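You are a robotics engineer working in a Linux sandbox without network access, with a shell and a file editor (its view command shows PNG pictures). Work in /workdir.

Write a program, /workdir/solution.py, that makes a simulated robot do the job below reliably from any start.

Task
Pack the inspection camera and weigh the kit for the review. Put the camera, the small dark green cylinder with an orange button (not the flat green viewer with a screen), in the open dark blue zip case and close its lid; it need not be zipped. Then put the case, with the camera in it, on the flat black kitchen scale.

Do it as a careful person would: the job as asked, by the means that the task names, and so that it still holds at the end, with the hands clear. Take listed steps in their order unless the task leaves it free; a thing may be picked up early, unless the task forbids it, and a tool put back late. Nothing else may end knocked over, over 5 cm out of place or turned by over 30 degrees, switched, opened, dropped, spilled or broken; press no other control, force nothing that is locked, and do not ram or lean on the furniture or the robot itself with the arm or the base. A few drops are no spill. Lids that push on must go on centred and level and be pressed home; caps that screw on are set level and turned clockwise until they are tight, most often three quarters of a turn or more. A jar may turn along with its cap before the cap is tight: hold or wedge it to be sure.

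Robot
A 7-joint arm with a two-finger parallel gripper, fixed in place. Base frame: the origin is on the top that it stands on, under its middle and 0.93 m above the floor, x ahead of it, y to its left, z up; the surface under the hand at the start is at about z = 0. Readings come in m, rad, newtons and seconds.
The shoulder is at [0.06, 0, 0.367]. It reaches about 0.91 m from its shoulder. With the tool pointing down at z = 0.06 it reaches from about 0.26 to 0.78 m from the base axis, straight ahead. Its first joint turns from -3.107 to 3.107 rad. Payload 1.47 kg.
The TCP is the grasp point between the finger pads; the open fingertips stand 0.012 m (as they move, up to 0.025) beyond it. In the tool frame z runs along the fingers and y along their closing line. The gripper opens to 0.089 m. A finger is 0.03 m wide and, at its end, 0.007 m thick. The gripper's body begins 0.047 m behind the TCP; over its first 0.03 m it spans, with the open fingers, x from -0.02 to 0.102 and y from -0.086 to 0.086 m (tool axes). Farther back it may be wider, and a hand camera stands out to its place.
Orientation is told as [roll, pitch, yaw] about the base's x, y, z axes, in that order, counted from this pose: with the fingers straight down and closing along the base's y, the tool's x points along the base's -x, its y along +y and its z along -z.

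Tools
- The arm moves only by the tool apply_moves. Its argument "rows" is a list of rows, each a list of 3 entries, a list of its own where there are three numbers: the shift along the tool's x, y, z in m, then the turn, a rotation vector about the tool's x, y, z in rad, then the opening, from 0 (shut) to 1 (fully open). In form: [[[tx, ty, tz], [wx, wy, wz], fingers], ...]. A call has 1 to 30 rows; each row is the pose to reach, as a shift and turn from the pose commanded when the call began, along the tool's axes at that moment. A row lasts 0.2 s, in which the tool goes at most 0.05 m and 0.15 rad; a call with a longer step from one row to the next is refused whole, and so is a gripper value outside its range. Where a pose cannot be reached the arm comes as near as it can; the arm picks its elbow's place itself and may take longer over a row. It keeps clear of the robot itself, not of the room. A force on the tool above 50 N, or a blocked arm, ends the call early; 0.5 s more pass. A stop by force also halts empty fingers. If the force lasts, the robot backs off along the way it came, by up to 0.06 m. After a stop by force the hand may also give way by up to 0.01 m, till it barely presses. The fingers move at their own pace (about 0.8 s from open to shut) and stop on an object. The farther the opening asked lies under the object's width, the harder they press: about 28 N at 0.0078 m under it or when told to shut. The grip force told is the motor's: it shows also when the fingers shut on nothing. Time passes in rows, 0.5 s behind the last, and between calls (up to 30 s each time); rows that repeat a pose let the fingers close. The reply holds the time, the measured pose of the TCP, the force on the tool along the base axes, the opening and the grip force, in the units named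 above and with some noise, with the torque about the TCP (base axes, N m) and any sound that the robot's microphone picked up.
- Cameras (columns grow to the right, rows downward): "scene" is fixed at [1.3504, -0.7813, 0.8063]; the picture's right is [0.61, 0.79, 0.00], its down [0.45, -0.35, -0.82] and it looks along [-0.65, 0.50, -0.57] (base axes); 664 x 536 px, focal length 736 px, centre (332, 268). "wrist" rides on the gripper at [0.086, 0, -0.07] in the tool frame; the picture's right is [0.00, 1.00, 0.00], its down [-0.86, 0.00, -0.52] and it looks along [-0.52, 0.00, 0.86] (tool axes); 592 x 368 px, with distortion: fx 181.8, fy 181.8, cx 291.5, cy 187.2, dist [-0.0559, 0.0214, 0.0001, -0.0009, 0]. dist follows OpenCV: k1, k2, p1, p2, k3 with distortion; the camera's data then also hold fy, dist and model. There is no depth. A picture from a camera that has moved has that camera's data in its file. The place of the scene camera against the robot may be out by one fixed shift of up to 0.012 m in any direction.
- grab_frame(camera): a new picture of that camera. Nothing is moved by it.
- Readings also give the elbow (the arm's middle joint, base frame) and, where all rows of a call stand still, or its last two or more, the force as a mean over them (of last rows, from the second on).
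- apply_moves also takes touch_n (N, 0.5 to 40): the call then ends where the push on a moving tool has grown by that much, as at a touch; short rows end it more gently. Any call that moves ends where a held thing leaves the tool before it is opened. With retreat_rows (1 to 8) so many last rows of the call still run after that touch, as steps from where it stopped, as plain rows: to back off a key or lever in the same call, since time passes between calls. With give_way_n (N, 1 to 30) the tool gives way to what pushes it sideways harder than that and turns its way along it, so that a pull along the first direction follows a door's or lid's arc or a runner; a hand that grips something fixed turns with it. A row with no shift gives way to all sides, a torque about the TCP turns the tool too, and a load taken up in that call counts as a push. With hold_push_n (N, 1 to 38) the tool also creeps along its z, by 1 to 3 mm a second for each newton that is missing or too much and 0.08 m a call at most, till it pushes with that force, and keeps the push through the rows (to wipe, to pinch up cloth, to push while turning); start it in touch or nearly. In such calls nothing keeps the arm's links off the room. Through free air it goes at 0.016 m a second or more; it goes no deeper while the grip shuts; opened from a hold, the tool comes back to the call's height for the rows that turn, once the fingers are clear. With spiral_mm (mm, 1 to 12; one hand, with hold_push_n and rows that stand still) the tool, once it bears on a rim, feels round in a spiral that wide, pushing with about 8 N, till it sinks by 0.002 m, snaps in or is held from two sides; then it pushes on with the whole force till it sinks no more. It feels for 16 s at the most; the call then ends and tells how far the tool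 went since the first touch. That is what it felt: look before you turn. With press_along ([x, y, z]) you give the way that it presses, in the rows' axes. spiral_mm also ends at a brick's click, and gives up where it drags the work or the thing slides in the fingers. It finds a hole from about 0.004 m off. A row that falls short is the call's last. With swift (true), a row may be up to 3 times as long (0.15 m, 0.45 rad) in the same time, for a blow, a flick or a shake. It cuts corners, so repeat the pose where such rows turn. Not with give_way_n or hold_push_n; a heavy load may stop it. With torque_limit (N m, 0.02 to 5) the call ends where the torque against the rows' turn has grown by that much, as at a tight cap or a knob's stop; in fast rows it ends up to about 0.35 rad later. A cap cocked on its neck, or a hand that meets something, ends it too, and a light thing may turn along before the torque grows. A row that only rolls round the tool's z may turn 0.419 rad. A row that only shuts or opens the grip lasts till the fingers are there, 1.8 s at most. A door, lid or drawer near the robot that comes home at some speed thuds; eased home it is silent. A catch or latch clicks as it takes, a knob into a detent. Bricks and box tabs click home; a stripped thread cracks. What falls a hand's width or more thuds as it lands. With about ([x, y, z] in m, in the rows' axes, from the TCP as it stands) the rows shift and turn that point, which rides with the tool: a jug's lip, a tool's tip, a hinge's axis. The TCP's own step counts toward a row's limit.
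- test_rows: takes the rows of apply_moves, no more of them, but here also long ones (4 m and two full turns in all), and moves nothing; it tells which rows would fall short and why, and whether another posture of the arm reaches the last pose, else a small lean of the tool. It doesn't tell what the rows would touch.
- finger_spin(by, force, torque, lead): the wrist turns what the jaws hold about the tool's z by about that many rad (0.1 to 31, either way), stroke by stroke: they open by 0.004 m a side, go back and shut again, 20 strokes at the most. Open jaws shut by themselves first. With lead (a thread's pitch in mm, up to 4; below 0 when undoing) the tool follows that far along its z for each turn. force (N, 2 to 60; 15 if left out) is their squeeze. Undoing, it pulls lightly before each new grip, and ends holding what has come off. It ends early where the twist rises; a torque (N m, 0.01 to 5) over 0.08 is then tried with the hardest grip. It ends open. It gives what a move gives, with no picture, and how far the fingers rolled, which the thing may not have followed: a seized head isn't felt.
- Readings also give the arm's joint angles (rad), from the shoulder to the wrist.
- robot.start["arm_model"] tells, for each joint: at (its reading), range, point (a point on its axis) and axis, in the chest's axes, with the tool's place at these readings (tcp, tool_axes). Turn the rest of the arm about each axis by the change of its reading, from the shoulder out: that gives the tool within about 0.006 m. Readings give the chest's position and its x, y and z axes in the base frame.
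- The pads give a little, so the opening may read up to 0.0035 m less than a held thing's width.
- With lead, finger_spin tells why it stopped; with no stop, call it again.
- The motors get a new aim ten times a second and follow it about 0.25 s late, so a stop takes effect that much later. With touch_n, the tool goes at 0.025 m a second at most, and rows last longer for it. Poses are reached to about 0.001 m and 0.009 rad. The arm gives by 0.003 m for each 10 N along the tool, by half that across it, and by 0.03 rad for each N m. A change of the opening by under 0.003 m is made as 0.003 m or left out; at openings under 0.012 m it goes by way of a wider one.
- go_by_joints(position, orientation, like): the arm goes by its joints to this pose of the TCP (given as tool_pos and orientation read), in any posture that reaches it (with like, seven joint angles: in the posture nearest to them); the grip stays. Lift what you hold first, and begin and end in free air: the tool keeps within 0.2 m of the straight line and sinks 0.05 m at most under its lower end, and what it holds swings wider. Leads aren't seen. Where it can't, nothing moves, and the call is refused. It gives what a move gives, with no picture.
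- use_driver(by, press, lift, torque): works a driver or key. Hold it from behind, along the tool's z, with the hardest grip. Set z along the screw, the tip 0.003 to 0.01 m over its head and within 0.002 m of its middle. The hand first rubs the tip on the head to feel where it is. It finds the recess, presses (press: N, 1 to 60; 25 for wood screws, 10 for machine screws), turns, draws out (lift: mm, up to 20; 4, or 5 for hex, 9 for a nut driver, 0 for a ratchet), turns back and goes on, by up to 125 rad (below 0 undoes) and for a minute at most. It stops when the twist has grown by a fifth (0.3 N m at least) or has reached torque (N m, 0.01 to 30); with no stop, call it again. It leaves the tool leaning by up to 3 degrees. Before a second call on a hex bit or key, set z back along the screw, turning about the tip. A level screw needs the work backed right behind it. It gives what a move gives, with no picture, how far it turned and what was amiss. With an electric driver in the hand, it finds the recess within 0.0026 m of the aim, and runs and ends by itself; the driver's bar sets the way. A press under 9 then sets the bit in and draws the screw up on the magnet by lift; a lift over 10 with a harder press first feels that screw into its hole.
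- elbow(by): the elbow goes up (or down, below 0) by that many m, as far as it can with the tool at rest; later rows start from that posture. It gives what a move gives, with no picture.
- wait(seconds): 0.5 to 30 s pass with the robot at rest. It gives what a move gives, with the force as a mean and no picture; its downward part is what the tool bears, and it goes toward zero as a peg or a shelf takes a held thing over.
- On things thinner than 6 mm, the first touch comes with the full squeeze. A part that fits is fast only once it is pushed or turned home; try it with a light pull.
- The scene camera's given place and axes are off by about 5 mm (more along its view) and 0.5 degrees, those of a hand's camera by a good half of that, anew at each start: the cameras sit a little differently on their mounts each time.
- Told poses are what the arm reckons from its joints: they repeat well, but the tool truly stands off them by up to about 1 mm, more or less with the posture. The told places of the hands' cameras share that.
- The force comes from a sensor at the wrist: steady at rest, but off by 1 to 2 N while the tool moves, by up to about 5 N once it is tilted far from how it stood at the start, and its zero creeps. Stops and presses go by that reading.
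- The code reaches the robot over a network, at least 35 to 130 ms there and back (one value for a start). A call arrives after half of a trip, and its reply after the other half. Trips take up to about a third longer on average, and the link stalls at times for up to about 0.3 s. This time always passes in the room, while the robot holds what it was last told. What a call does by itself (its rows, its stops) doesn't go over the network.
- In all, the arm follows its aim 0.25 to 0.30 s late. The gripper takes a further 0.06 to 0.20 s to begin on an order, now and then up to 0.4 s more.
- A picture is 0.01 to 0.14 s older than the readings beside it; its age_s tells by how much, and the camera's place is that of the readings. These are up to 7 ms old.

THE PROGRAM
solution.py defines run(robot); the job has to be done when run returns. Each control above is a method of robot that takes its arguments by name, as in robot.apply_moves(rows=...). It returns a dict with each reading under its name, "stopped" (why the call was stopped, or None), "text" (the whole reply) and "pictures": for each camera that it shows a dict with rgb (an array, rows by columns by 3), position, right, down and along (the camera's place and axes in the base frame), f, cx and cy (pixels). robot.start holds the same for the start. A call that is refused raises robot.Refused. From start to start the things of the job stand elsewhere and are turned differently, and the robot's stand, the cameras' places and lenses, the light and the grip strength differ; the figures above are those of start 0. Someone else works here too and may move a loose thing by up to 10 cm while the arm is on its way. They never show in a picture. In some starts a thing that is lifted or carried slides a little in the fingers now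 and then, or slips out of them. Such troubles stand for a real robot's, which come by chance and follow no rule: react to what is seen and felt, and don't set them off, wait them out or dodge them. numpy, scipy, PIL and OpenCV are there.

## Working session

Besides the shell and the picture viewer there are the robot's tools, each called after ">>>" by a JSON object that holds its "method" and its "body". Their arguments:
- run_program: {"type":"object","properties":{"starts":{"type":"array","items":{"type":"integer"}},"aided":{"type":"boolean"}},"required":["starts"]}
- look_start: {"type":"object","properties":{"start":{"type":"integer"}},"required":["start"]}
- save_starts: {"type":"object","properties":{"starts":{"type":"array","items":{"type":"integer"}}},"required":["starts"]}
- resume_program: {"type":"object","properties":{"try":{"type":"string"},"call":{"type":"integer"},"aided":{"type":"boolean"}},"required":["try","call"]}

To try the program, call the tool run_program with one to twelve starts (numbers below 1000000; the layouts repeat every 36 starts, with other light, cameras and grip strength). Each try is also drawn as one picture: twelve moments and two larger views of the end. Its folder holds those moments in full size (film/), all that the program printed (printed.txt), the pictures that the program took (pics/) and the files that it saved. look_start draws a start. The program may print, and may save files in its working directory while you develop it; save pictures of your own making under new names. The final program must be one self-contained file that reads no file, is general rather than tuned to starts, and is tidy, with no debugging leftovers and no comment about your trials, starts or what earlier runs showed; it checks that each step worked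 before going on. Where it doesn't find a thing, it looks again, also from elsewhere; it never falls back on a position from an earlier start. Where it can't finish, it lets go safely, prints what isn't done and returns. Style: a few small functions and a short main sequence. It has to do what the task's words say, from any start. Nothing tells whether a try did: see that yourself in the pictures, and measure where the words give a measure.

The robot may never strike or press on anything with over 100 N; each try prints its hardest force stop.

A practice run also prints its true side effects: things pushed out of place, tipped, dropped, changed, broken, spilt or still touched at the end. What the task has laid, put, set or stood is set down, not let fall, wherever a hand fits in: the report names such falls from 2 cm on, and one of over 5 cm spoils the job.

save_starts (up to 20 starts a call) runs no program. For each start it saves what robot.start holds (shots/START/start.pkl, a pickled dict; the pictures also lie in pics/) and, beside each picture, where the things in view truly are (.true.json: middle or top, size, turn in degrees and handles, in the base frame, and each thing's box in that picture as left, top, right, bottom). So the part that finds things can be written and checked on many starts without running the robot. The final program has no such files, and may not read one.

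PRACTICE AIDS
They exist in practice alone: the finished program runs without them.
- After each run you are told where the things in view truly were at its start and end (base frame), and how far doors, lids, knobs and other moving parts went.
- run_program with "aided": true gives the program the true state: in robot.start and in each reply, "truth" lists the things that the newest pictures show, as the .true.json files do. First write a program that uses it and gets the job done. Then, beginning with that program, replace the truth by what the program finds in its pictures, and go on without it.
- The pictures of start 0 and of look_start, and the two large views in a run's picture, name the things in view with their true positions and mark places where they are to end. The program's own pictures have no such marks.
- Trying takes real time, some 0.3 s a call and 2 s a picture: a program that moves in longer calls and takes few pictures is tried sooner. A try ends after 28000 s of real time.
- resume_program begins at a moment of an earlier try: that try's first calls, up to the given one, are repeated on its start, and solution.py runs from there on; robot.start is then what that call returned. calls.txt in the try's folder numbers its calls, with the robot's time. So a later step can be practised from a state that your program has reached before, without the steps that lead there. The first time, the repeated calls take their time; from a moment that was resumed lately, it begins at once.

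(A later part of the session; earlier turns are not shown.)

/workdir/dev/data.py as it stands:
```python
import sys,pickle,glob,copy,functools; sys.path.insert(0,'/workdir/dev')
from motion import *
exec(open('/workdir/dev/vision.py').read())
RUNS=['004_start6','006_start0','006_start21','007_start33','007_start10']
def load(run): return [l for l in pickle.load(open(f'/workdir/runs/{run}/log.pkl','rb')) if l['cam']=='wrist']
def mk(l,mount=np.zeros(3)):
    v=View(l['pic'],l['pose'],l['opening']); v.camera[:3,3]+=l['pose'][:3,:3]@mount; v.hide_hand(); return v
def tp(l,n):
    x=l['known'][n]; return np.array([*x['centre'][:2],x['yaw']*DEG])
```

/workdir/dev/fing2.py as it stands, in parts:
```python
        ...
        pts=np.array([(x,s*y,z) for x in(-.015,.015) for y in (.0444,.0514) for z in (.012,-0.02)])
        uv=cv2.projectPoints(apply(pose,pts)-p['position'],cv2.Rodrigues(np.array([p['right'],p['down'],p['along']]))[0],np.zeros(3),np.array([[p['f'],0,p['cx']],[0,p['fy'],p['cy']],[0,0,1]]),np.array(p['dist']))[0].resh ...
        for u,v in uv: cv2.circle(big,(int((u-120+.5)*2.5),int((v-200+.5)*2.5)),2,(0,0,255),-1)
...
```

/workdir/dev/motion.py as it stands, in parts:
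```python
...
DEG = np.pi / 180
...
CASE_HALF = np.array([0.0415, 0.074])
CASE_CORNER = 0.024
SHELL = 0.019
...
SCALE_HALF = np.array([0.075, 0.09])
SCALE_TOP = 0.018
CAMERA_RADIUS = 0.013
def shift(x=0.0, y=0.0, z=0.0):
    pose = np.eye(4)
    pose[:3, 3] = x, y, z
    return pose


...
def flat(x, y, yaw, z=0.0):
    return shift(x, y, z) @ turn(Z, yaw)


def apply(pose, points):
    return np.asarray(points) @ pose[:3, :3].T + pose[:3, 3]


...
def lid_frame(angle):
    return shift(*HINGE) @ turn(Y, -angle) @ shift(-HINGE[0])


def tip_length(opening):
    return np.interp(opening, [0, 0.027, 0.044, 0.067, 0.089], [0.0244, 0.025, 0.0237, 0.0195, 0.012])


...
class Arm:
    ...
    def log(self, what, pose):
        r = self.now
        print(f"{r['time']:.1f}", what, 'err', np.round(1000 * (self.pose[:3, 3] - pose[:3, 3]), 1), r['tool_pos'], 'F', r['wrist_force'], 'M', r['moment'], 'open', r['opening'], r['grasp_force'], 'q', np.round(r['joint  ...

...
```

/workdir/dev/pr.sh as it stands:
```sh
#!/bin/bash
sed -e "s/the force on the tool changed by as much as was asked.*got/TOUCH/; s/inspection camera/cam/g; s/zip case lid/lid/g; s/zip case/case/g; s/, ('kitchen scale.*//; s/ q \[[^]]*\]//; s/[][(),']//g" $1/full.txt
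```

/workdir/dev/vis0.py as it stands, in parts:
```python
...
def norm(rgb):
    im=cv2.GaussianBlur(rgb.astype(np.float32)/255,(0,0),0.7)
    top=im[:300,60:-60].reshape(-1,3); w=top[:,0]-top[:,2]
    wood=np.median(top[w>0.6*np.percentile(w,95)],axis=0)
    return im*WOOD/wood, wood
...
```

View /workdir/dev/a.png

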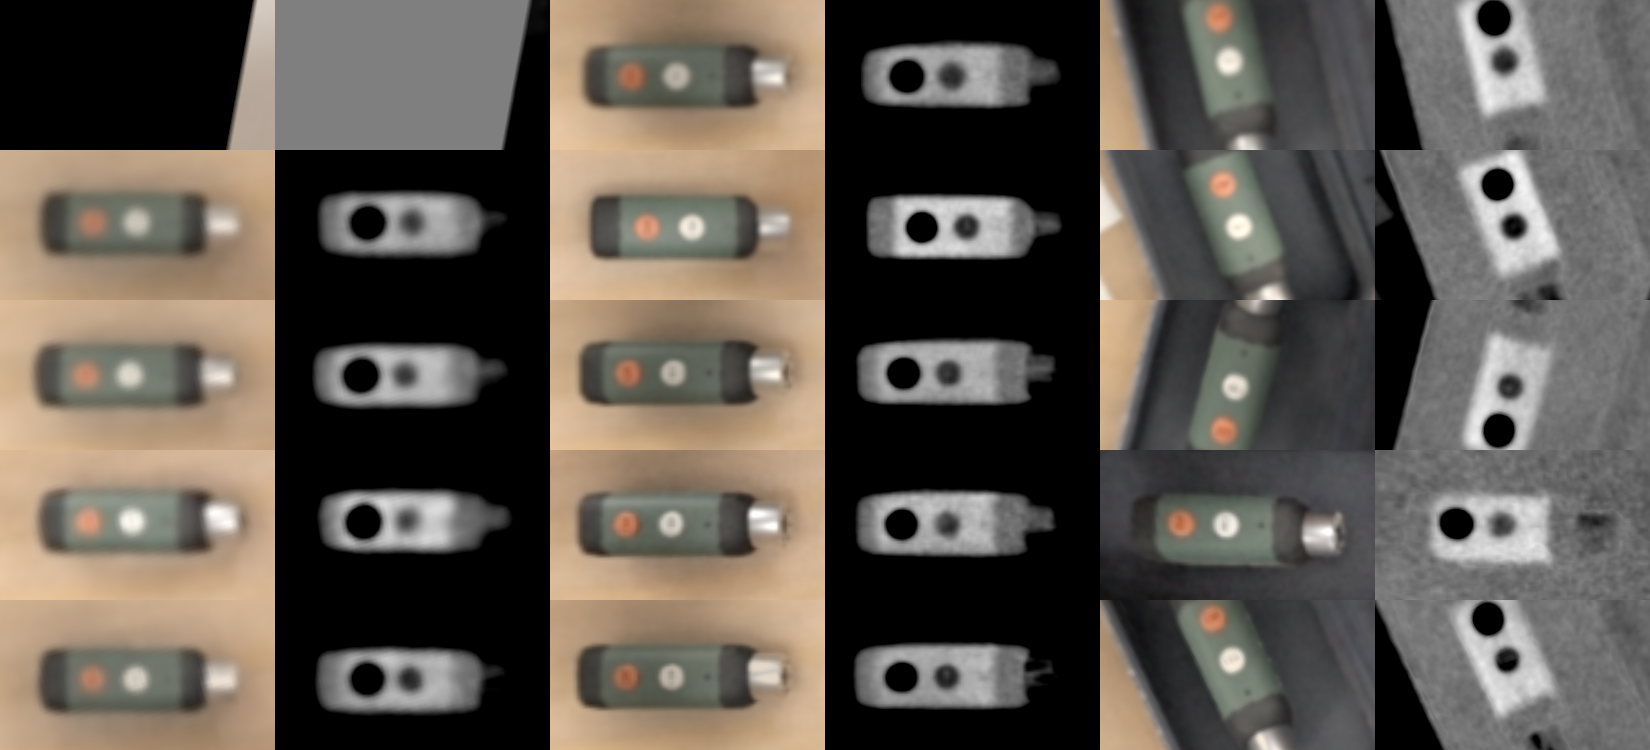

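```bash
cd /workdir; cat > dev/vision.py <<'E'
WOOD = np.array([0.85, 0.67, 0.49], np.float32)
UNSEEN = 0.4


def ramp(value, low, high):
    return np.clip((value - low) / (high - low), 0, 1)


def placed(frames, points):
    """The points in each of a stack of frames: (frames, points, 3)."""
    return points.reshape(-1, 3) @ frames[:, :3, :3].transpose(0, 2, 1) + frames[:, None, :3, 3]


def outside_shell(points):
    """How far points (in the frame of tray or lid) lie outside its rounded outline."""
    beyond = np.maximum(np.abs(points[..., :2]) - CASE_HALF + CASE_CORNER, 0)
    return np.hypot(beyond[..., 0], beyond[..., 1]) - CASE_CORNER


def slab(half, corner, profile, count=48):
    """A rounded box as rings, one per (height, inset): returns rings(grow), each ring grown by that much."""
    arc = np.linspace(0, 2 * np.pi, 401) + 0.001
    normal = np.stack([np.cos(arc), np.sin(arc)], 1)
    rim = np.sign(normal) * (np.array(half) - corner) + corner * normal
    run = np.r_[0, np.cumsum(np.linalg.norm(np.diff(rim, axis=0), axis=1))]
    at = (np.arange(count) + 0.5) / count * run[-1]
    rim, normal = (np.stack([np.interp(at, run, column) for column in curve.T], 1) for curve in (rim, normal))
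    middle = np.mean([height for height, _ in profile])
    rings = np.array([np.c_[rim - inset * normal, np.full(count, height)] for height, inset in profile])
    outward = np.array([np.c_[normal, np.full(count, 0.5 * np.sign(height - middle))] for height, _ in profile])
    return lambda grow: rings + grow * outward


def patch(half_x, half_y, x=0.0, y=0.0, z=0.0, count=5):
    span = np.linspace(-1, 1, count)
    return np.array([(x + u * half_x, y + v * half_y, z) for u in span for v in span])


TRAY_RINGS = slab(CASE_HALF, CASE_CORNER, [(0, 0.004), (0.005, 0), (SHELL, 0)])
LID_RINGS = slab(CASE_HALF, CASE_CORNER, [(0, 0), (0.015, 0), (0.02, 0.004)])
SHUT_RINGS = slab(CASE_HALF + (0.0007, 0), CASE_CORNER, [(0, 0.004), (0.005, 0), (0.035, 0), (0.04, 0.004)])
SCALE_RINGS = slab(SCALE_HALF, 0.02, [(0.002, 0), (SCALE_TOP, 0)])
SLEEVE_RINGS = slab((0.023, CAMERA_RADIUS), 0.004, [(0.015, 0)], 32)


class View:
    """One picture of the hand camera: undistorted, white-balanced on the wood and turned into colour cues."""

    def __init__(self, picture, pose, opening, held=None):
        self.pose = pose
        self.lens = np.array([[picture["f"], 0, picture["cx"]], [0, picture["fy"], picture["cy"]], [0, 0, 1]])
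        self.eye = np.array(picture["position"], float)
        self.axes = np.array([picture["right"], picture["down"], picture["along"]])
        rgb = cv2.GaussianBlur(picture["rgb"].astype(np.float32) / 255, (0, 0), 0.6)
        maps = cv2.initUndistortRectifyMap(self.lens, np.array(picture["dist"], float), None, self.lens, rgb.shape[1::-1], cv2.CV_32FC1)
        rgb = cv2.remap(rgb, *maps, cv2.INTER_LINEAR, borderMode=cv2.BORDER_REPLICATE)
        colours = rgb[:300].reshape(-1, 3)
        warmth = colours[:, 0] - colours[:, 2]
        self.rgb = rgb * WOOD / np.median(colours[warmth >= 0.6 * np.percentile(warmth, 95)], axis=0)
        r, g, b = self.rgb.transpose(2, 0, 1)
        green = g - np.maximum(r, b)
        self.cues = {
            "warm": (r - 0.8 * b) / 0.12,
            "not green": -green / 0.035,
            "green": ramp(green, 0, 0.02),
            "navy": ramp(b - np.maximum(r, g), -0.02, 0) * ramp(r, 0.42, 0.3),
            "black": ramp(np.abs(r - b) - 0.2 * r, 0.04, 0.01) * ramp(r, 0.9, 0.7),
            "display": ramp(green, -0.03, 0) * ramp(g, 0.3, 0.45),
        }
        self.opening, self.held = opening, held

    def hide_hand(self):
        half, tip = self.opening / 2, tip_length(self.opening)
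        parts = [[(x, side * (half + y), tip + z) for x in (-0.018, 0.018)
                  for y, z in ((-0.003, 0.001), (0.01, 0.001), (-0.003, -0.06), (0.045, -0.06))] for side in (-1, 1)]
        hidden = np.zeros(self.rgb.shape[:2], np.uint8)
        hidden[305:] = 1
        for part in parts + ([] if self.held is None else [self.held]):
            cv2.fillConvexPoly(hidden, cv2.convexHull(self.pixels(apply(self.pose, part)).astype(np.int32)), 1)
        for cue in self.cues.values():
            cue[hidden > 0] = np.nan

    def pixels(self, points):
        rays = (points - self.eye) @ (self.lens @ self.axes).T
        return (rays[..., :2] / np.maximum(rays[..., 2:], 1e-3)).astype(np.float32)

    def sample(self, cue, frames, points):
        values = cv2.remap(self.cues[cue], self.pixels(placed(frames, points)), None, cv2.INTER_LINEAR, borderValue=np.nan)
        return values.reshape(len(frames), *points.shape[:-1])

    def edge(self, cue, frames, rings, grow):
        """Contrast across the outline at each point of it, NaN where that is out of sight."""
        outer, inner = (self.sample(cue, frames, rings(g)).max(axis=1) for g in (grow, -grow))
        return np.ma.array(np.tanh(outer - inner))

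    def in_line(self, shells, frames, rings):
        """Which points of an outline have the other half of the case before or behind them."""
        back = np.linalg.inv(shells)
        points, eye = placed(back @ frames, rings), placed(back, self.eye)
        slope = (points - eye) / (points[..., 2:] - eye[..., 2:] + 1e-9)
        covered = np.any([outside_shell(eye + slope * (z - eye[..., 2:])) < 0 for z in (0.003, SHELL)], axis=0)
        return covered.reshape(len(frames), *rings.shape[:-1]).all(axis=1)


def share(views, cue, frames, points):
    """The mean of a cue over those of the points that are in sight."""
    values = np.hstack([view.sample(cue, frames, points) for view in views])
    return (np.nansum(values, axis=1) + 0.3) / (np.isfinite(values).sum(axis=1) + 1)


def open_case_model(views, frames, guesses, grow):
    angles, which = np.unique(guesses[:, 3], return_inverse=True)
    lids = frames @ np.array([lid_frame(angle) for angle in angles])[which]
    edges = [np.ma.masked_where(view.in_line(other, own, rings(grow)) | (rings(0)[1, :, 0] < -0.036), view.edge("warm", own, rings, grow))
             for view in views for own, other, rings in ((frames, lids, TRAY_RINGS), (lids, frames, LID_RINGS))]
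    return edges, np.mean([share(views, "navy", half, patch(0.028, 0.055, z=0.01)) for half in (frames, lids)], axis=0)


def shut_case_model(views, frames, guesses, grow):
    edges = [view.edge("warm", frames @ shift(-0.0007), SHUT_RINGS, grow) for view in views]
    return edges, share(views, "navy", frames, patch(0.028, 0.055, z=0.04))


def scale_model(views, frames, guesses, grow):
    plate = share(views, "black", frames, patch(0.06, 0.05, y=0.02, z=SCALE_TOP))
    display = share(views, "display", frames, patch(0.022, 0.008, y=-0.065, z=SCALE_TOP))
    return [view.edge("warm", frames, SCALE_RINGS, grow) for view in views], plate * (0.6 + 0.4 * display)


def camera_model(views, frames, guesses, grow):
    sleeve = share(views, "green", frames, patch(0.017, 0.008, z=0.02))
    beyond = [share(views, "green", frames, patch(0.005, 0.005, x, y, 0.015, 3))
              for x, y in ((0.036, 0), (-0.036, 0), (0, 0.025), (0, -0.025))]
    edges = [view.edge("not green", frames, SLEEVE_RINGS, min(grow, 0.005)) for view in views]
    return edges, ramp(sleeve, 0, 0.5) * ramp(np.max(beyond, axis=0), 0.9, 0.2)


def frames_of(guesses, z):
    frames = np.tile(shift(z=z), (len(guesses), 1, 1))
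    frames[:, :3, :3] = Rotation.from_rotvec(np.outer(guesses[:, 2], Z)).as_matrix()
    frames[:, :2, 3] = guesses[:, :2]
    return frames


def rate(views, model, guesses, z, grow):
    """Per guess: the outline's contrast, the match in colour and the share of the outline in sight."""
    edges, colour = model(views, frames_of(guesses, z), guesses, grow)
    edges = np.ma.hstack(edges)
    seen = np.isfinite(edges)
    return np.ma.where(seen, edges, UNSEEN).mean(axis=1).filled(0), colour, seen.mean(axis=1).filled(0)


def climb(score, guess, units, reach):
    """Pattern search from coarse to fine; score(guesses, grow) rates many guesses at once."""
    stencil = np.array(list(itertools.product((0, -1, 1), repeat=len(guess)))) * units
    while reach > 0.0003:
        for _ in range(10):
            guesses = guess + 0.5 * reach * stencil
            best = np.argmax(score(guesses, max(reach, 0.0015)))
            guess = guesses[best]
            if best == 0:
                break
        reach /= 2
    return guess


def finger_outline(grow):
    corners = np.array([(0.0155, 0.0514, -0.0047), (0.0155, 0.0514, 0.0093), (0.0155, 0.0444, 0.0093),
                        (-0.0145, 0.0444, 0.0093), (-0.0145, 0.0444, -0.0227)])
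    corners = corners + 0.6 * grow * np.array([(0, 1, 0), (0.7, 1, 0.7), (0.7, -1, 0.7), (0, -1, 0), (0, -1, 0)])
    line = np.vstack([np.linspace(a, b, 10)[2:-2] for a, b in zip(corners, corners[1:])])
    return np.vstack([line, line * (1, -1, 1)])[None]


def mount_error(views):
    """How far the hand camera sits off its told place (tool axes), from the outline of the open fingers."""
    view = copy.copy(views[0])
    view.cues = {"bright": np.max([v.rgb[..., 0] for v in views], axis=0) / 0.6}

    def score(errors, grow):
        return np.nansum(view.edge("bright", np.array([view.pose @ shift(*-e) for e in errors]), finger_outline, grow).data, axis=1)
    grid = 0.002 * np.array(list(itertools.product(range(-4, 5), repeat=3)))
    return climb(score, grid[np.argmax(score(grid, 0.003))], np.ones(3), 0.003)


def refine(views, model, guess, z, reach):
    units = np.array([1, 1, 40 if model is camera_model else 15, 15])[:len(guess)]
    best = climb(lambda guesses, grow: rate(views, model, guesses, z, grow)[0], guess, units, reach)
    contrast, colour, seen = (r[0] for r in rate(views, model, best[None], z, 0.004))
    return contrast * colour, (contrast - UNSEEN * (1 - seen)) / max(seen, 0.01), colour, seen, best


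def search(views, model, cue, z, near, radius, lids=((),), coarse=0.008, keep=8):
    span = np.arange(-radius, radius + 1e-6, coarse)
    spots = np.array([(near[0] + u, near[1] + v, 0) for u in span for v in span if np.hypot(u, v) <= radius])
    spots = spots[np.concatenate([share(views, cue, frames_of(part, z), patch(0.01, 0.01, z=0.02)) for part in batches(spots)]) > 0.35]
    if not len(spots):
        return []
    guesses = np.array([(x, y, yaw, *lid) for x, y, _ in spots for yaw in np.arange(0, 360, 12) * DEG for lid in lids])
    scores = np.concatenate([np.prod(rate(views, model, part, z, coarse)[:2], axis=0) for part in batches(guesses)])
    found = []
    for _ in range(keep):
        guess = guesses[np.argmax(scores)]
        apart = guesses - guess
        scores[(np.hypot(apart[:, 0], apart[:, 1]) < 0.03) & (np.cos(apart[:, 2]) > 0.85)] = -1
        found.append(refine(views, model, guess, z, coarse))
    return sorted(found, key=lambda f: -f[0])


def batches(rows):
    return np.array_split(rows, len(rows) // 2000 + 1)
E
cd dev; sed -i 's/v.camera\[:3,3\]+=/v.eye+=/' data.py; cat > t2.py <<'E'
from data import *
import time
np.set_printoptions(suppress=True,precision=2,linewidth=200)
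def err(p,T,per):
    e=p-T; e[:2]=1000*flat(0,0,-T[2])[:2,:2]@e[:2]; e[2:]/=DEG; e[2]=(e[2]+per/2)%per-per/2; return e
for what in sys.argv[1:]:
  for run in RUNS:
    L=load(run); m=mount_error([mk(l) for l in L if l['opening']>0.087][:3])
    shut=False
    groups=[[l for l in L if l['tag']=='survey']]+[[l] for l in L if l['tag']!='survey']
    for G in groups:
        l=G[-1]; tag=l['tag']; shut|=tag=='shut'; t=time.time(); z=0
        if what=='open':
            if tag not in('survey','drop hover','dropped','shut hover'): continue
            a=(open_case_model,'navy'); T=np.r_[tp(l,'zip case'),l['known']['zip case lid']['now']*DEG]; kw=dict(lids=[(115*DEG,)],coarse=0.01); per=360
        if what=='shut':
            if tag not in('shut','grip hover','grip near','end'): continue
            a=(shut_case_model,'navy'); T=tp(l,'zip case'); kw=dict(coarse=0.01); per=180; z=l['known']['zip case']['foot_top_z'][0]
        if what=='scale':
            if tag not in('survey','end'): continue
            a=(scale_model,'black'); T=tp(l,'kitchen scale'); kw=dict(coarse=0.012); per=360
        if what=='cam':
            if tag not in('survey','cam hover','dropped'): continue
            a=(camera_model,'green'); T=tp(l,'inspection camera'); T[:2]-=0.005*np.array([np.cos(T[2]),np.sin(T[2])]); kw=dict(coarse=0.005); per=180; z=l['known']['inspection camera']['foot_top_z'][0]
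            if tag=='dropped': T[2]=tp(l,'zip case')[2]+np.pi/2
        V=[mk(l,m) for l in G]; F=search(V,*a,z,(0.55,-0.1),0.55,**kw)
        good=None; bad=None
        for f in F:
            e=err(f[-1],T,per)
            if np.hypot(*e[:2])<20 and abs(e[2])<20: good=good or f"OK {np.array(f[:4])} {e.round(1)}"
            else: bad=bad or f"| {np.array(f[:4])} {e.round(0)}"
        if good is None or what=='open' and tag!='survey':
            f=refine(V,a[0],T+np.r_[0.005,-0.005,0.05,0.05][:len(T)],z,0.01); good=f"{'--' if good is None else 'OK'} ref {np.array(f[:4])} {err(f[-1],T,per).round(1)}"
        print(f"{what} {run[9:]:3}{tag:11}",good,bad,f"{time.time()-t:.0f}s")
E
python t2.py cam open scale
```

```text
cam 6  survey      -- ref [0.51 0.94 0.88 0.33] [8.5 1.1 2.5] | [0.55 0.55 1.   1.  ] [ 512. -104.    8.] 1s
cam 6  cam hover   OK [0.83 0.94 0.88 1.  ] [ 7.5  0.1 -0.1] | [0.7 0.7 1.  1. ] [ 16. -97.  -3.] 0s
cam 6  dropped     OK [0.73 0.73 1.   1.  ] [11.9  2.6 -0.1] | [0.35 0.46 0.76 1.  ] [  8.  -4. -33.] 0s
cam 0  survey      OK [0.54 0.91 0.87 0.43] [10.9 -0.3  1.4] | [0.27 0.72 0.53 0.33] [  14. -100.  -10.] 1s
cam 0  cam hover   OK [0.91 0.91 1.   1.  ] [1.2 0.8 0.3] | [0.6  0.64 0.94 1.  ] [ 4. -6. 34.] 0s
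cam 0  dropped     OK [0.84 0.84 1.   1.  ] [ 3.   5.2 -0.9] | [0.66 0.66 1.   1.  ] [ -40. -273.    8.] 0s
cam 21 survey      OK [0.58 0.96 0.99 0.33] [ 8.3  0.1 -1.3] | [0.42 0.48 0.9  0.77] [ 570. -176.   -7.] 1s
cam 21 cam hover   OK [0.8 0.8 1.  1. ] [-7.6 -1.1  0.6] | [0.63 0.67 0.93 1.  ] [ 0. -2. 48.] 0s
cam 21 dropped     OK [0.72 0.72 1.   1.  ] [-10.4   4.9   0.3] | [0.36 0.8  0.55 0.62] [-11. 300. -70.] 0s
cam 33 survey      OK [0.54 0.95 0.92 0.33] [10.1 -1.6 -0.6] | [0.5  0.51 0.97 1.  ] [ 443. -240.  -81.] 0s
cam 33 cam hover   OK [0.73 0.93 0.79 1.  ] [ 5.6 -0.3  0.6] | [0.68 0.69 0.99 1.  ] [ 1. -1. 46.] 0s
cam 33 dropped     OK [0.72 0.72 1.   1.  ] [ 6.1 -0.8  0.3] | [0.41 0.5  0.82 1.  ] [  4.  -7. -33.] 0s
cam 10 survey      OK [0.57 0.87 1.   0.36] [-2.8  2.1 -1.1] | [0.27 0.71 0.53 0.33] [ 17. -92. -38.] 1s
cam 10 cam hover   OK [0.87 0.91 0.96 1.  ] [6.  0.2 1.5] | [0.59 0.65 0.91 1.  ] [-4. -5. 39.] 0s
cam 10 dropped     OK [0.72 0.72 1.   1.  ] [11.1  4.9  0.8] | [0.32 0.55 0.72 0.31] [ 188. -301.   -2.] 0s
open 6  survey      OK [0.83 0.95 0.99 0.8 ] [-0.5  0.7  0.3 -1.9] | [0.58 0.65 0.95 0.84] [ -83.   -6. -175.   66.] 5s
open 6  drop hover  OK ref [0.59 0.92 0.77 0.7 ] [ 3.4 -0.8  0.2 26.5] | [0.73 0.97 0.95 0.63] [-96.  -0. 177. -40.] 1s
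open 6  dropped     OK ref [0.72 0.97 0.83 0.82] [ 4.  -0.3  0.2 20.1] | [0.65 0.83 0.93 0.7 ] [-116.    4.  174.  -24.] 1s
open 6  shut hover  OK ref [0.62 0.95 0.75 0.79] [ 0.   0.8  1.  -0.9] | [0.39 0.86 0.73 0.3 ] [  1. 331.  59.   8.] 1s
open 0  survey      OK [0.79 0.94 0.92 0.84] [1.4 0.8 1.2 0.3] | [0.42 0.52 0.85 0.78] [-30.  29. 100.   3.] 4s
open 0  drop hover  OK ref [0.65 0.92 0.83 0.74] [0.6 3.4 0.  2.1] | [0.42 0.49 0.89 0.82] [ -75.  -42. -107.   28.] 2s
open 0  dropped     OK ref [0.72 0.97 0.82 0.85] [ 1.1  1.3 -0.2  1.9] | [0.5  0.56 0.9  0.95] [-31.  39.  83. -18.] 2s
open 0  shut hover  OK ref [0.5  0.88 0.72 0.6 ] [ 1.4  2.2  2.9 -1.8] | [0.42 0.89 0.69 0.43] [271. -55.  11.  14.] 1s
open 21 survey      OK [0.71 0.91 0.88 0.8 ] [ 1.   1.3 -1.6  0.4] | [0.38 0.49 0.8  0.78] [-30. -32. -89.  21.] 5s
open 21 drop hover  -- ref [0.56 0.88 0.78 0.67] [ 2.6  0.5 -1.  24.4] | [0.68 0.93 0.95 0.58] [-100.   -6. -167.  -31.] 1s
open 21 dropped     OK ref [0.73 0.95 0.86 0.8 ] [ 2.8  0.7  0.7 19.2] | [0.6  0.7  0.9  0.91] [-29. -35. -85.  22.] 2s
open 21 shut hover  OK ref [0.46 1.   0.86 0.22] [10.3 11.9  8.   1.5] | [0.29 0.86 0.53 0.33] [-269.  -35.   -7.    0.] 1s
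open 33 survey      OK [0.63 0.85 0.97 0.56] [-2.  -2.7 -0.3 -1.2] | [0.54 0.8  0.95 0.43] [-120.    0.  180.  -27.] 5s
open 33 drop hover  OK ref [0.59 0.89 0.79 0.7 ] [ 3.4 -2.8 -0.1  8.4] | [0.71 0.91 0.96 0.67] [-113.    1.  175.  -25.] 1s
open 33 dropped     OK ref [0.73 0.96 0.86 0.82] [ 2.2 -1.7  0.4  2.1] | [0.69 0.9  0.96 0.63] [-123.    2.  175.  -19.] 1s
open 33 shut hover  OK ref [0.71 0.95 0.86 0.77] [ 0.8 -1.   1.1 -1.3] | [0.46 0.56 0.9  0.65] [-29.  31.  92.  14.] 1s
open 10 survey      OK [0.77 0.92 0.99 0.73] [ 1.1 -0.9  0.3 -1.3] | [0.55 0.66 0.93 0.73] [-30.  32.  91.  13.] 4s
open 10 drop hover  OK ref [0.58 0.9  0.77 0.7 ] [ 1.9 -1.1  0.  15.2] | [0.76 1.   0.96 0.64] [-94.   0. 175. -47.] 1s
open 10 dropped     OK ref [0.74 0.96 0.87 0.82] [ 2.2  0.5  0.7 16. ] | [0.63 0.78 0.95 0.71] [-114.    5.  172.  -27.] 1s
open 10 shut hover  OK ref [0.85 0.98 0.87 1.  ] [1.4 0.8 0.3 0.7] | [0.5  0.79 0.76 0.67] [-18. 381.  92.   7.] 2s
scale 6  survey      OK [0.82 0.93 0.9  0.97] [-0.4  0.5  0.1] | [0.5  0.93 0.55 0.97] [  -0.    1. -180.] 1s
scale 6  end         OK [0.57 0.83 0.69 1.  ] [-1.5  2.7  0. ] | [0.42 0.83 0.51 1.  ] [ -2.   3. 180.] 0s
scale 0  survey      OK [0.77 0.93 0.93 0.81] [ 0.7 -0.6  0.8] | [0.51 0.93 0.61 0.81] [   1.   -1. -179.] 1s
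scale 0  end         OK [0.56 0.74 0.76 1.  ] [0.4 1.3 0.5] | [0.49 0.74 0.66 1.  ] [   0.    1. -179.] 0s
scale 21 survey      OK [0.76 0.89 0.96 0.8 ] [ 1.   2.4 -0. ] | [0.47 0.89 0.59 0.8 ] [  1.   2. 180.] 1s
scale 21 end         OK [0.63 0.72 0.88 1.  ] [ 0.6  1.5 -0.1] | [0.39 0.72 0.53 1.  ] [  1.   2. 180.] 0s
scale 33 survey      OK [0.78 0.89 0.93 0.9 ] [-2.3 -2.  -0.1] | [0.47 0.89 0.56 0.9 ] [ -2.  -2. 180.] 1s
scale 33 end         OK [0.64 0.74 0.88 0.96] [-0.5  0.4 -0.1] | [0.4  0.74 0.55 0.96] [ -0.   0. 180.] 0s
scale 10 survey      OK [0.67 0.91 0.84 0.77] [ 0.3 -2.3  0.1] | [0.44 0.91 0.55 0.77] [  0.  -2. 180.] 1s
```

```bash
cd /workdir/dev; cat > t6.py <<'E'
from data import *
out=[]
for run in ('006_start0','006_start21','007_start33'):
    L=pickle.load(open(f'/workdir/runs/{run}/log.pkl','rb')); row=[]
    for tag,cam in (('lifted','wrist'),('over scale','wrist'),('end','scene')):
        l=[l for l in L if l['tag']==tag and l['cam']==cam][0]; im=l['pic']['rgb'][...,::-1]
        if cam=='scene': im=cv2.resize(im,(456,368),interpolation=cv2.INTER_AREA)
        row.append(im)
    out.append(np.hstack(row))
cv2.imwrite('a.png',np.vstack(out))
ims=[cv2.resize(pickle.load(open(f'/workdir/shots/{i}/start.pkl','rb'))['pictures']['scene']['rgb'][...,::-1],(300,242),interpolation=cv2.INTER_AREA) for i in range(0,36,2)]
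cv2.imwrite('b.png',np.vstack([np.hstack(ims[i:i+6]) for i in range(0,18,6)]))
E
python t6.py
```

```text
(no output)
```

View /workdir/dev/a.png

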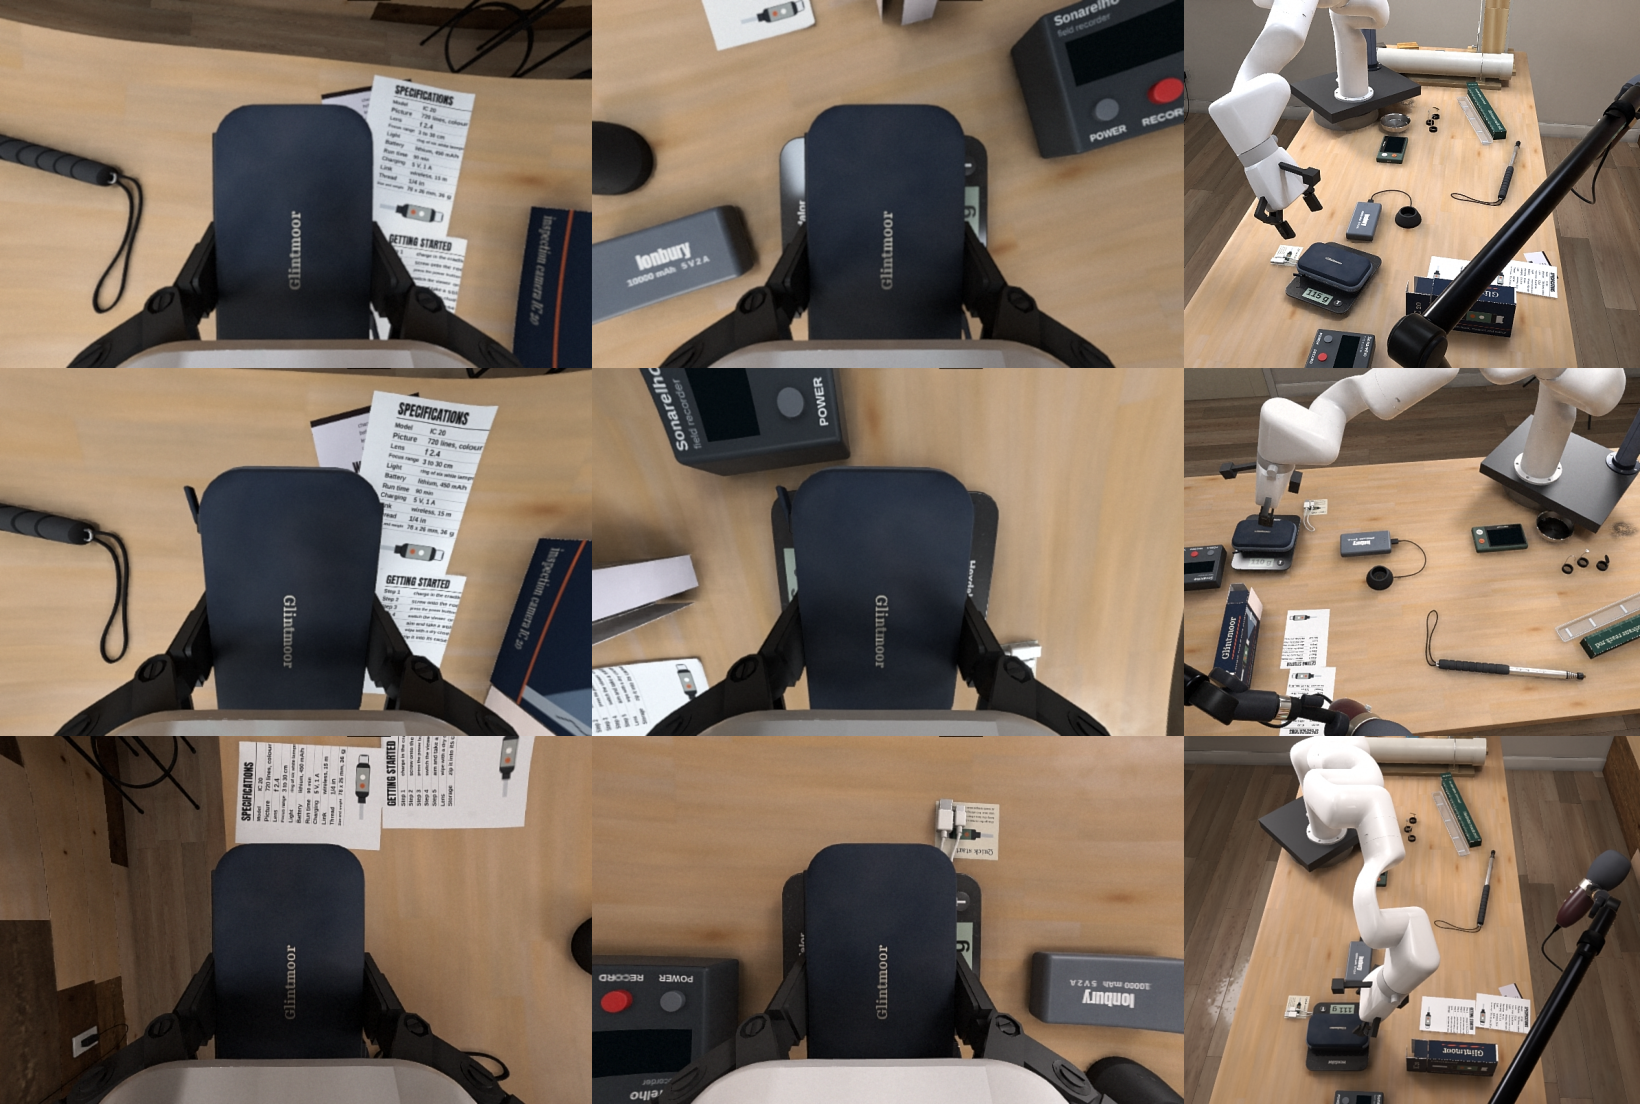

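View /workdir/dev/b.png

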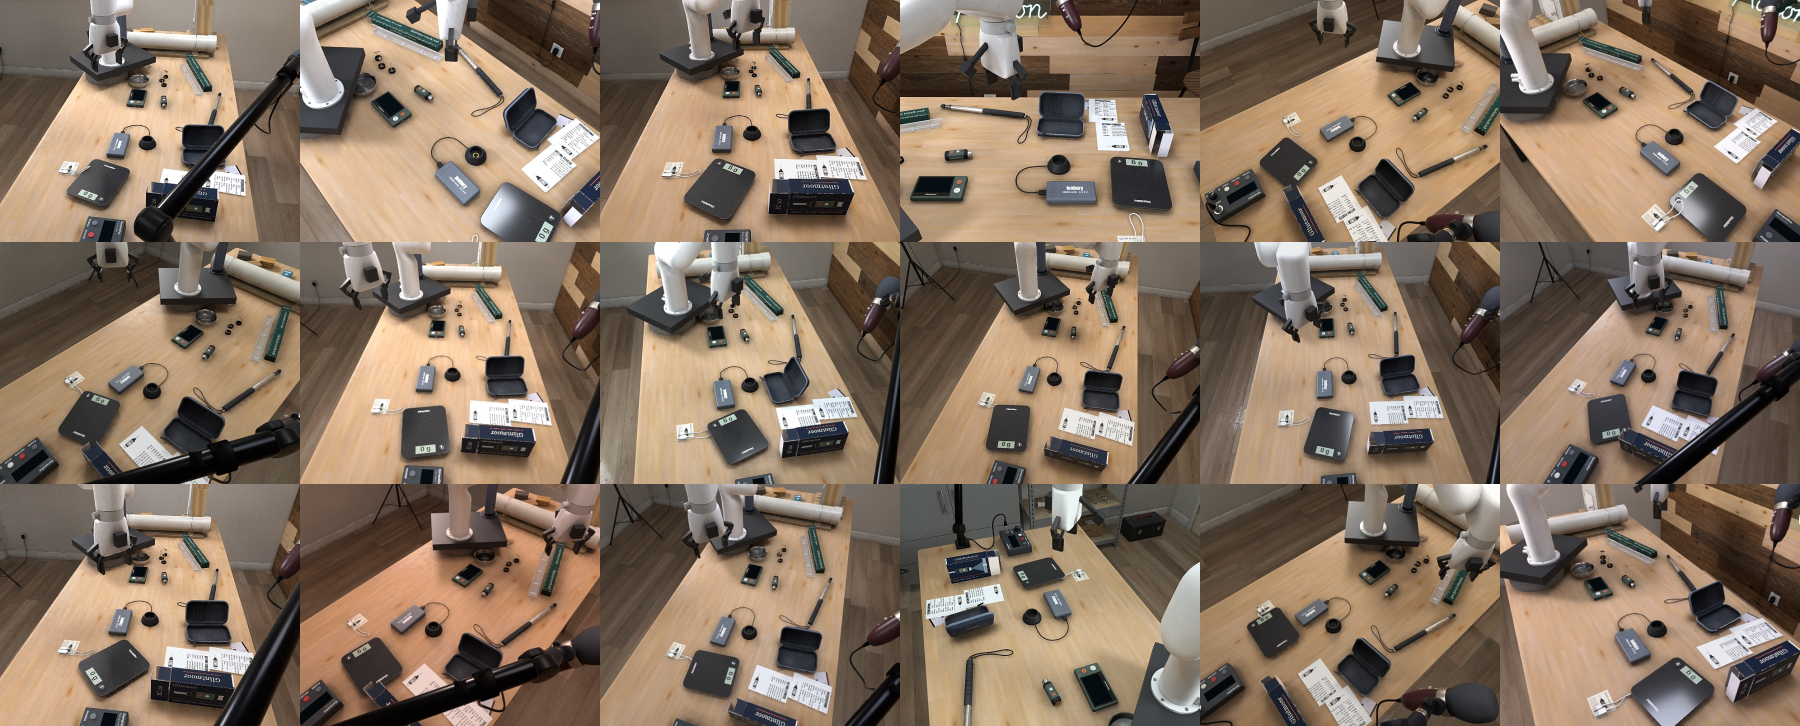

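```bash
cd /workdir; dev/pr.sh runs/007_start33 | grep -A3 OFFSET | grep -E "OFFSET|TOUCH|plan" | cut -c1-170; dev/pr.sh runs/007_start33 | grep -B1 -A12 "shut hover" | cut -c1-200; python - <<'E'
import json,glob
T={}
for i in range(36):
    for f in glob.glob(f'shots/{i}/pics/*.true.json'):
        for x in json.load(open(f))['things']:
            if 'size' in x: T.setdefault(x['name'],{})[i]=x
for n,d in T.items():
    x=list(d.values())[0]; print(n,len(d),x['size'],x['centre'],x['yaw'],x['tilt'],x['foot_top_z'])
E
```

```text
OFFSET 0.003
OFFSET -0.003
OFFSET 0.005
OFFSET -0.005
90.5 move err -6.3  7.9 28.8 0.7289 0.1203 0.053 F 0.0 -0.4 0.0 M 0.06 -0.01 0.03 open 0.0888 0.1 stopped in row 5: TOUCH 
OFFSET 0.008
94.2 move err -10.1  13.3  30.6 0.7156 0.1191 0.056 F -0.4 -0.4 2.0 M 0.09 -0.07 0.03 open 0.0888 0.3 stopped in row 5: TOUCH 
OFFSET -0.008
97.6 move err -10.2  13.2  31.5 0.7266 0.1285 0.0569 F 0.1 -0.9 1.2 M 0.01 0.01 0.06 open 0.0888 0.0 stopped in row 4: TOUCH 
52.1 move err  0.8 -0.3  0.5 0.775 0.182 0.1139 F -0.2 0.0 -0.1 M 0.0 -0.04 0.03 open 0.0888 0.1  
  look shut hover cam 0.742 0.115 0.016 126.0 case 0.745 0.112 0.01 -143.0 lid 0.803 0.157 0.052 115.3
57.5 move err -1.  -0.1 -0.4 0.7183 0.1408 0.0841 F -0.2 0.0 0.0 M 0.01 -0.04 0.04 open 0.0888 0.1  
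  look shutting cam 0.737 0.11 0.016 131.0 case 0.74 0.108 0.01 -141.0 lid 0.777 0.138 0.064 78.2
60.4 move err -0.3 -0.3 -0.1 0.6836 0.1139 0.0574 F -0.8 -0.6 0.8 M 0.04 -0.08 0.04 open 0.0888 0.1  
63.4 move err  0.6  0.3 11.4 0.6799 0.1111 0.0478 F -0.4 -0.7 2.0 M 0.12 -0.1 0.08 open 0.0888 0.0 stopped in row 12: TOUCH heard: thud
64.6 move err -0.3  0.3 -0.5 0.6796 0.1114 0.1073 F -0.4 -0.4 0.0 M 0.05 -0.05 0.06 open 0.0888 0.0  
65.4 jaws err 0. 0. 0. 0.6797 0.1116 0.1072 F -0.3 -0.5 0.0 M 0.05 -0.03 0.06 open 0.0888 0.1  
  look shut cam 0.736 0.11 0.016 152.0 case 0.739 0.107 0.01 -140.0 lid 0.739 0.107 0.034 0.0
plan 3.0 30 -90 0
67.1 move err -0.7  0.1  0.5 0.6111 0.1006 0.2005 F -0.3 -0.3 0.0 M 0.04 -0.03 0.05 open 0.0888 0.0  
68.7 swing err 0.1 0.1 0.  0.6077 0.1235 0.2 F 0.0 -0.1 0.0 M 0.01 -0.02 0.02 open 0.0888 0.0  
70.3 move err 0.4 1.2 1.  0.7085 0.145 0.0956 F -0.2 -0.2 0.2 M 0.03 -0.03 0.03 open 0.0888 0.0  
  look grip hover cam 0.736 0.11 0.016 152.0 case 0.739 0.107 0.01 -140.0 lid 0.739 0.107 0.034 0.0
inspection camera 36 [0.026, 0.026, 0.078] [0.395, 0.058, 0.013] -37.0 90 [0.0, 0.026]
zip case 36 [0.083, 0.148, 0.019] [0.77, -0.068, 0.01] -40.0 0 [0.0, 0.019]
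kitchen scale 36 [0.15, 0.18, 0.018] [0.649, -0.428, 0.009] 28.0 0 [0.0, 0.018]
cradle plug 23 [0.008, 0.015, 0.02] [0.474, -0.219, 0.011] 135.0 90 [0.007, 0.015]
power bank 20 [0.022, 0.066, 0.13] [0.527, -0.272, 0.011] 135.0 90 [0.0, 0.022]
charging cradle 23 [0.068, 0.068, 0.028] [0.58, -0.177, 0.014] -45.0 0 [0.0, 0.028]
quick start card 12 [0.064, 0.056, 0.001] [0.516, -0.474, 0.0] -45.0 0 [0.0, 0.001]
small white plug 11 [0.006, 0.011, 0.015] [0.517, -0.486, 0.004] -5.0 90 [0.001, 0.007]
camera viewer 15 [0.018, 0.078, 0.136] [0.29, -0.014, 0.009] -50.0 90 [0.0, 0.018]
big white plug 9 [0.008, 0.015, 0.02] [0.53, -0.495, 0.004] -45.0 90 [0.001, 0.008]
telescopic stick 14 [0.02, 0.02, 0.272] [0.589, 0.181, 0.01] 147.0 90 [0.0, 0.021]
clear packing tray 8 [0.33, 0.036, 0.015] [0.262, 0.351, 0.007] -28.0 0 [0.0, 0.015]
long carton 7 [0.335, 0.042, 0.03] [0.251, 0.416, 0.015] 151.0 0 [0.0, 0.03]
hook tip 9 [0.027, 0.026, 0.059] [0.226, 0.205, 0.03] -76.0 0 [0.0, 0.059]
magnet tip 9 [0.027, 0.026, 0.053] [0.184, 0.226, 0.027] -72.0 0 [0.0, 0.053]
mirror tip 8 [0.027, 0.026, 0.044] [0.163, 0.269, 0.022] -67.0 0 [0.0, 0.044]
steel parts dish 2 [0.1, 0.097, 0.028] [0.173, 0.081, 0.014] -45.0 0 [0.0, 0.028]
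foam windscreen 1 [0.074, 0.07, 0.082] [0.837, 0.226, 0.37] -63.0 46 [0.306, 0.433]
```

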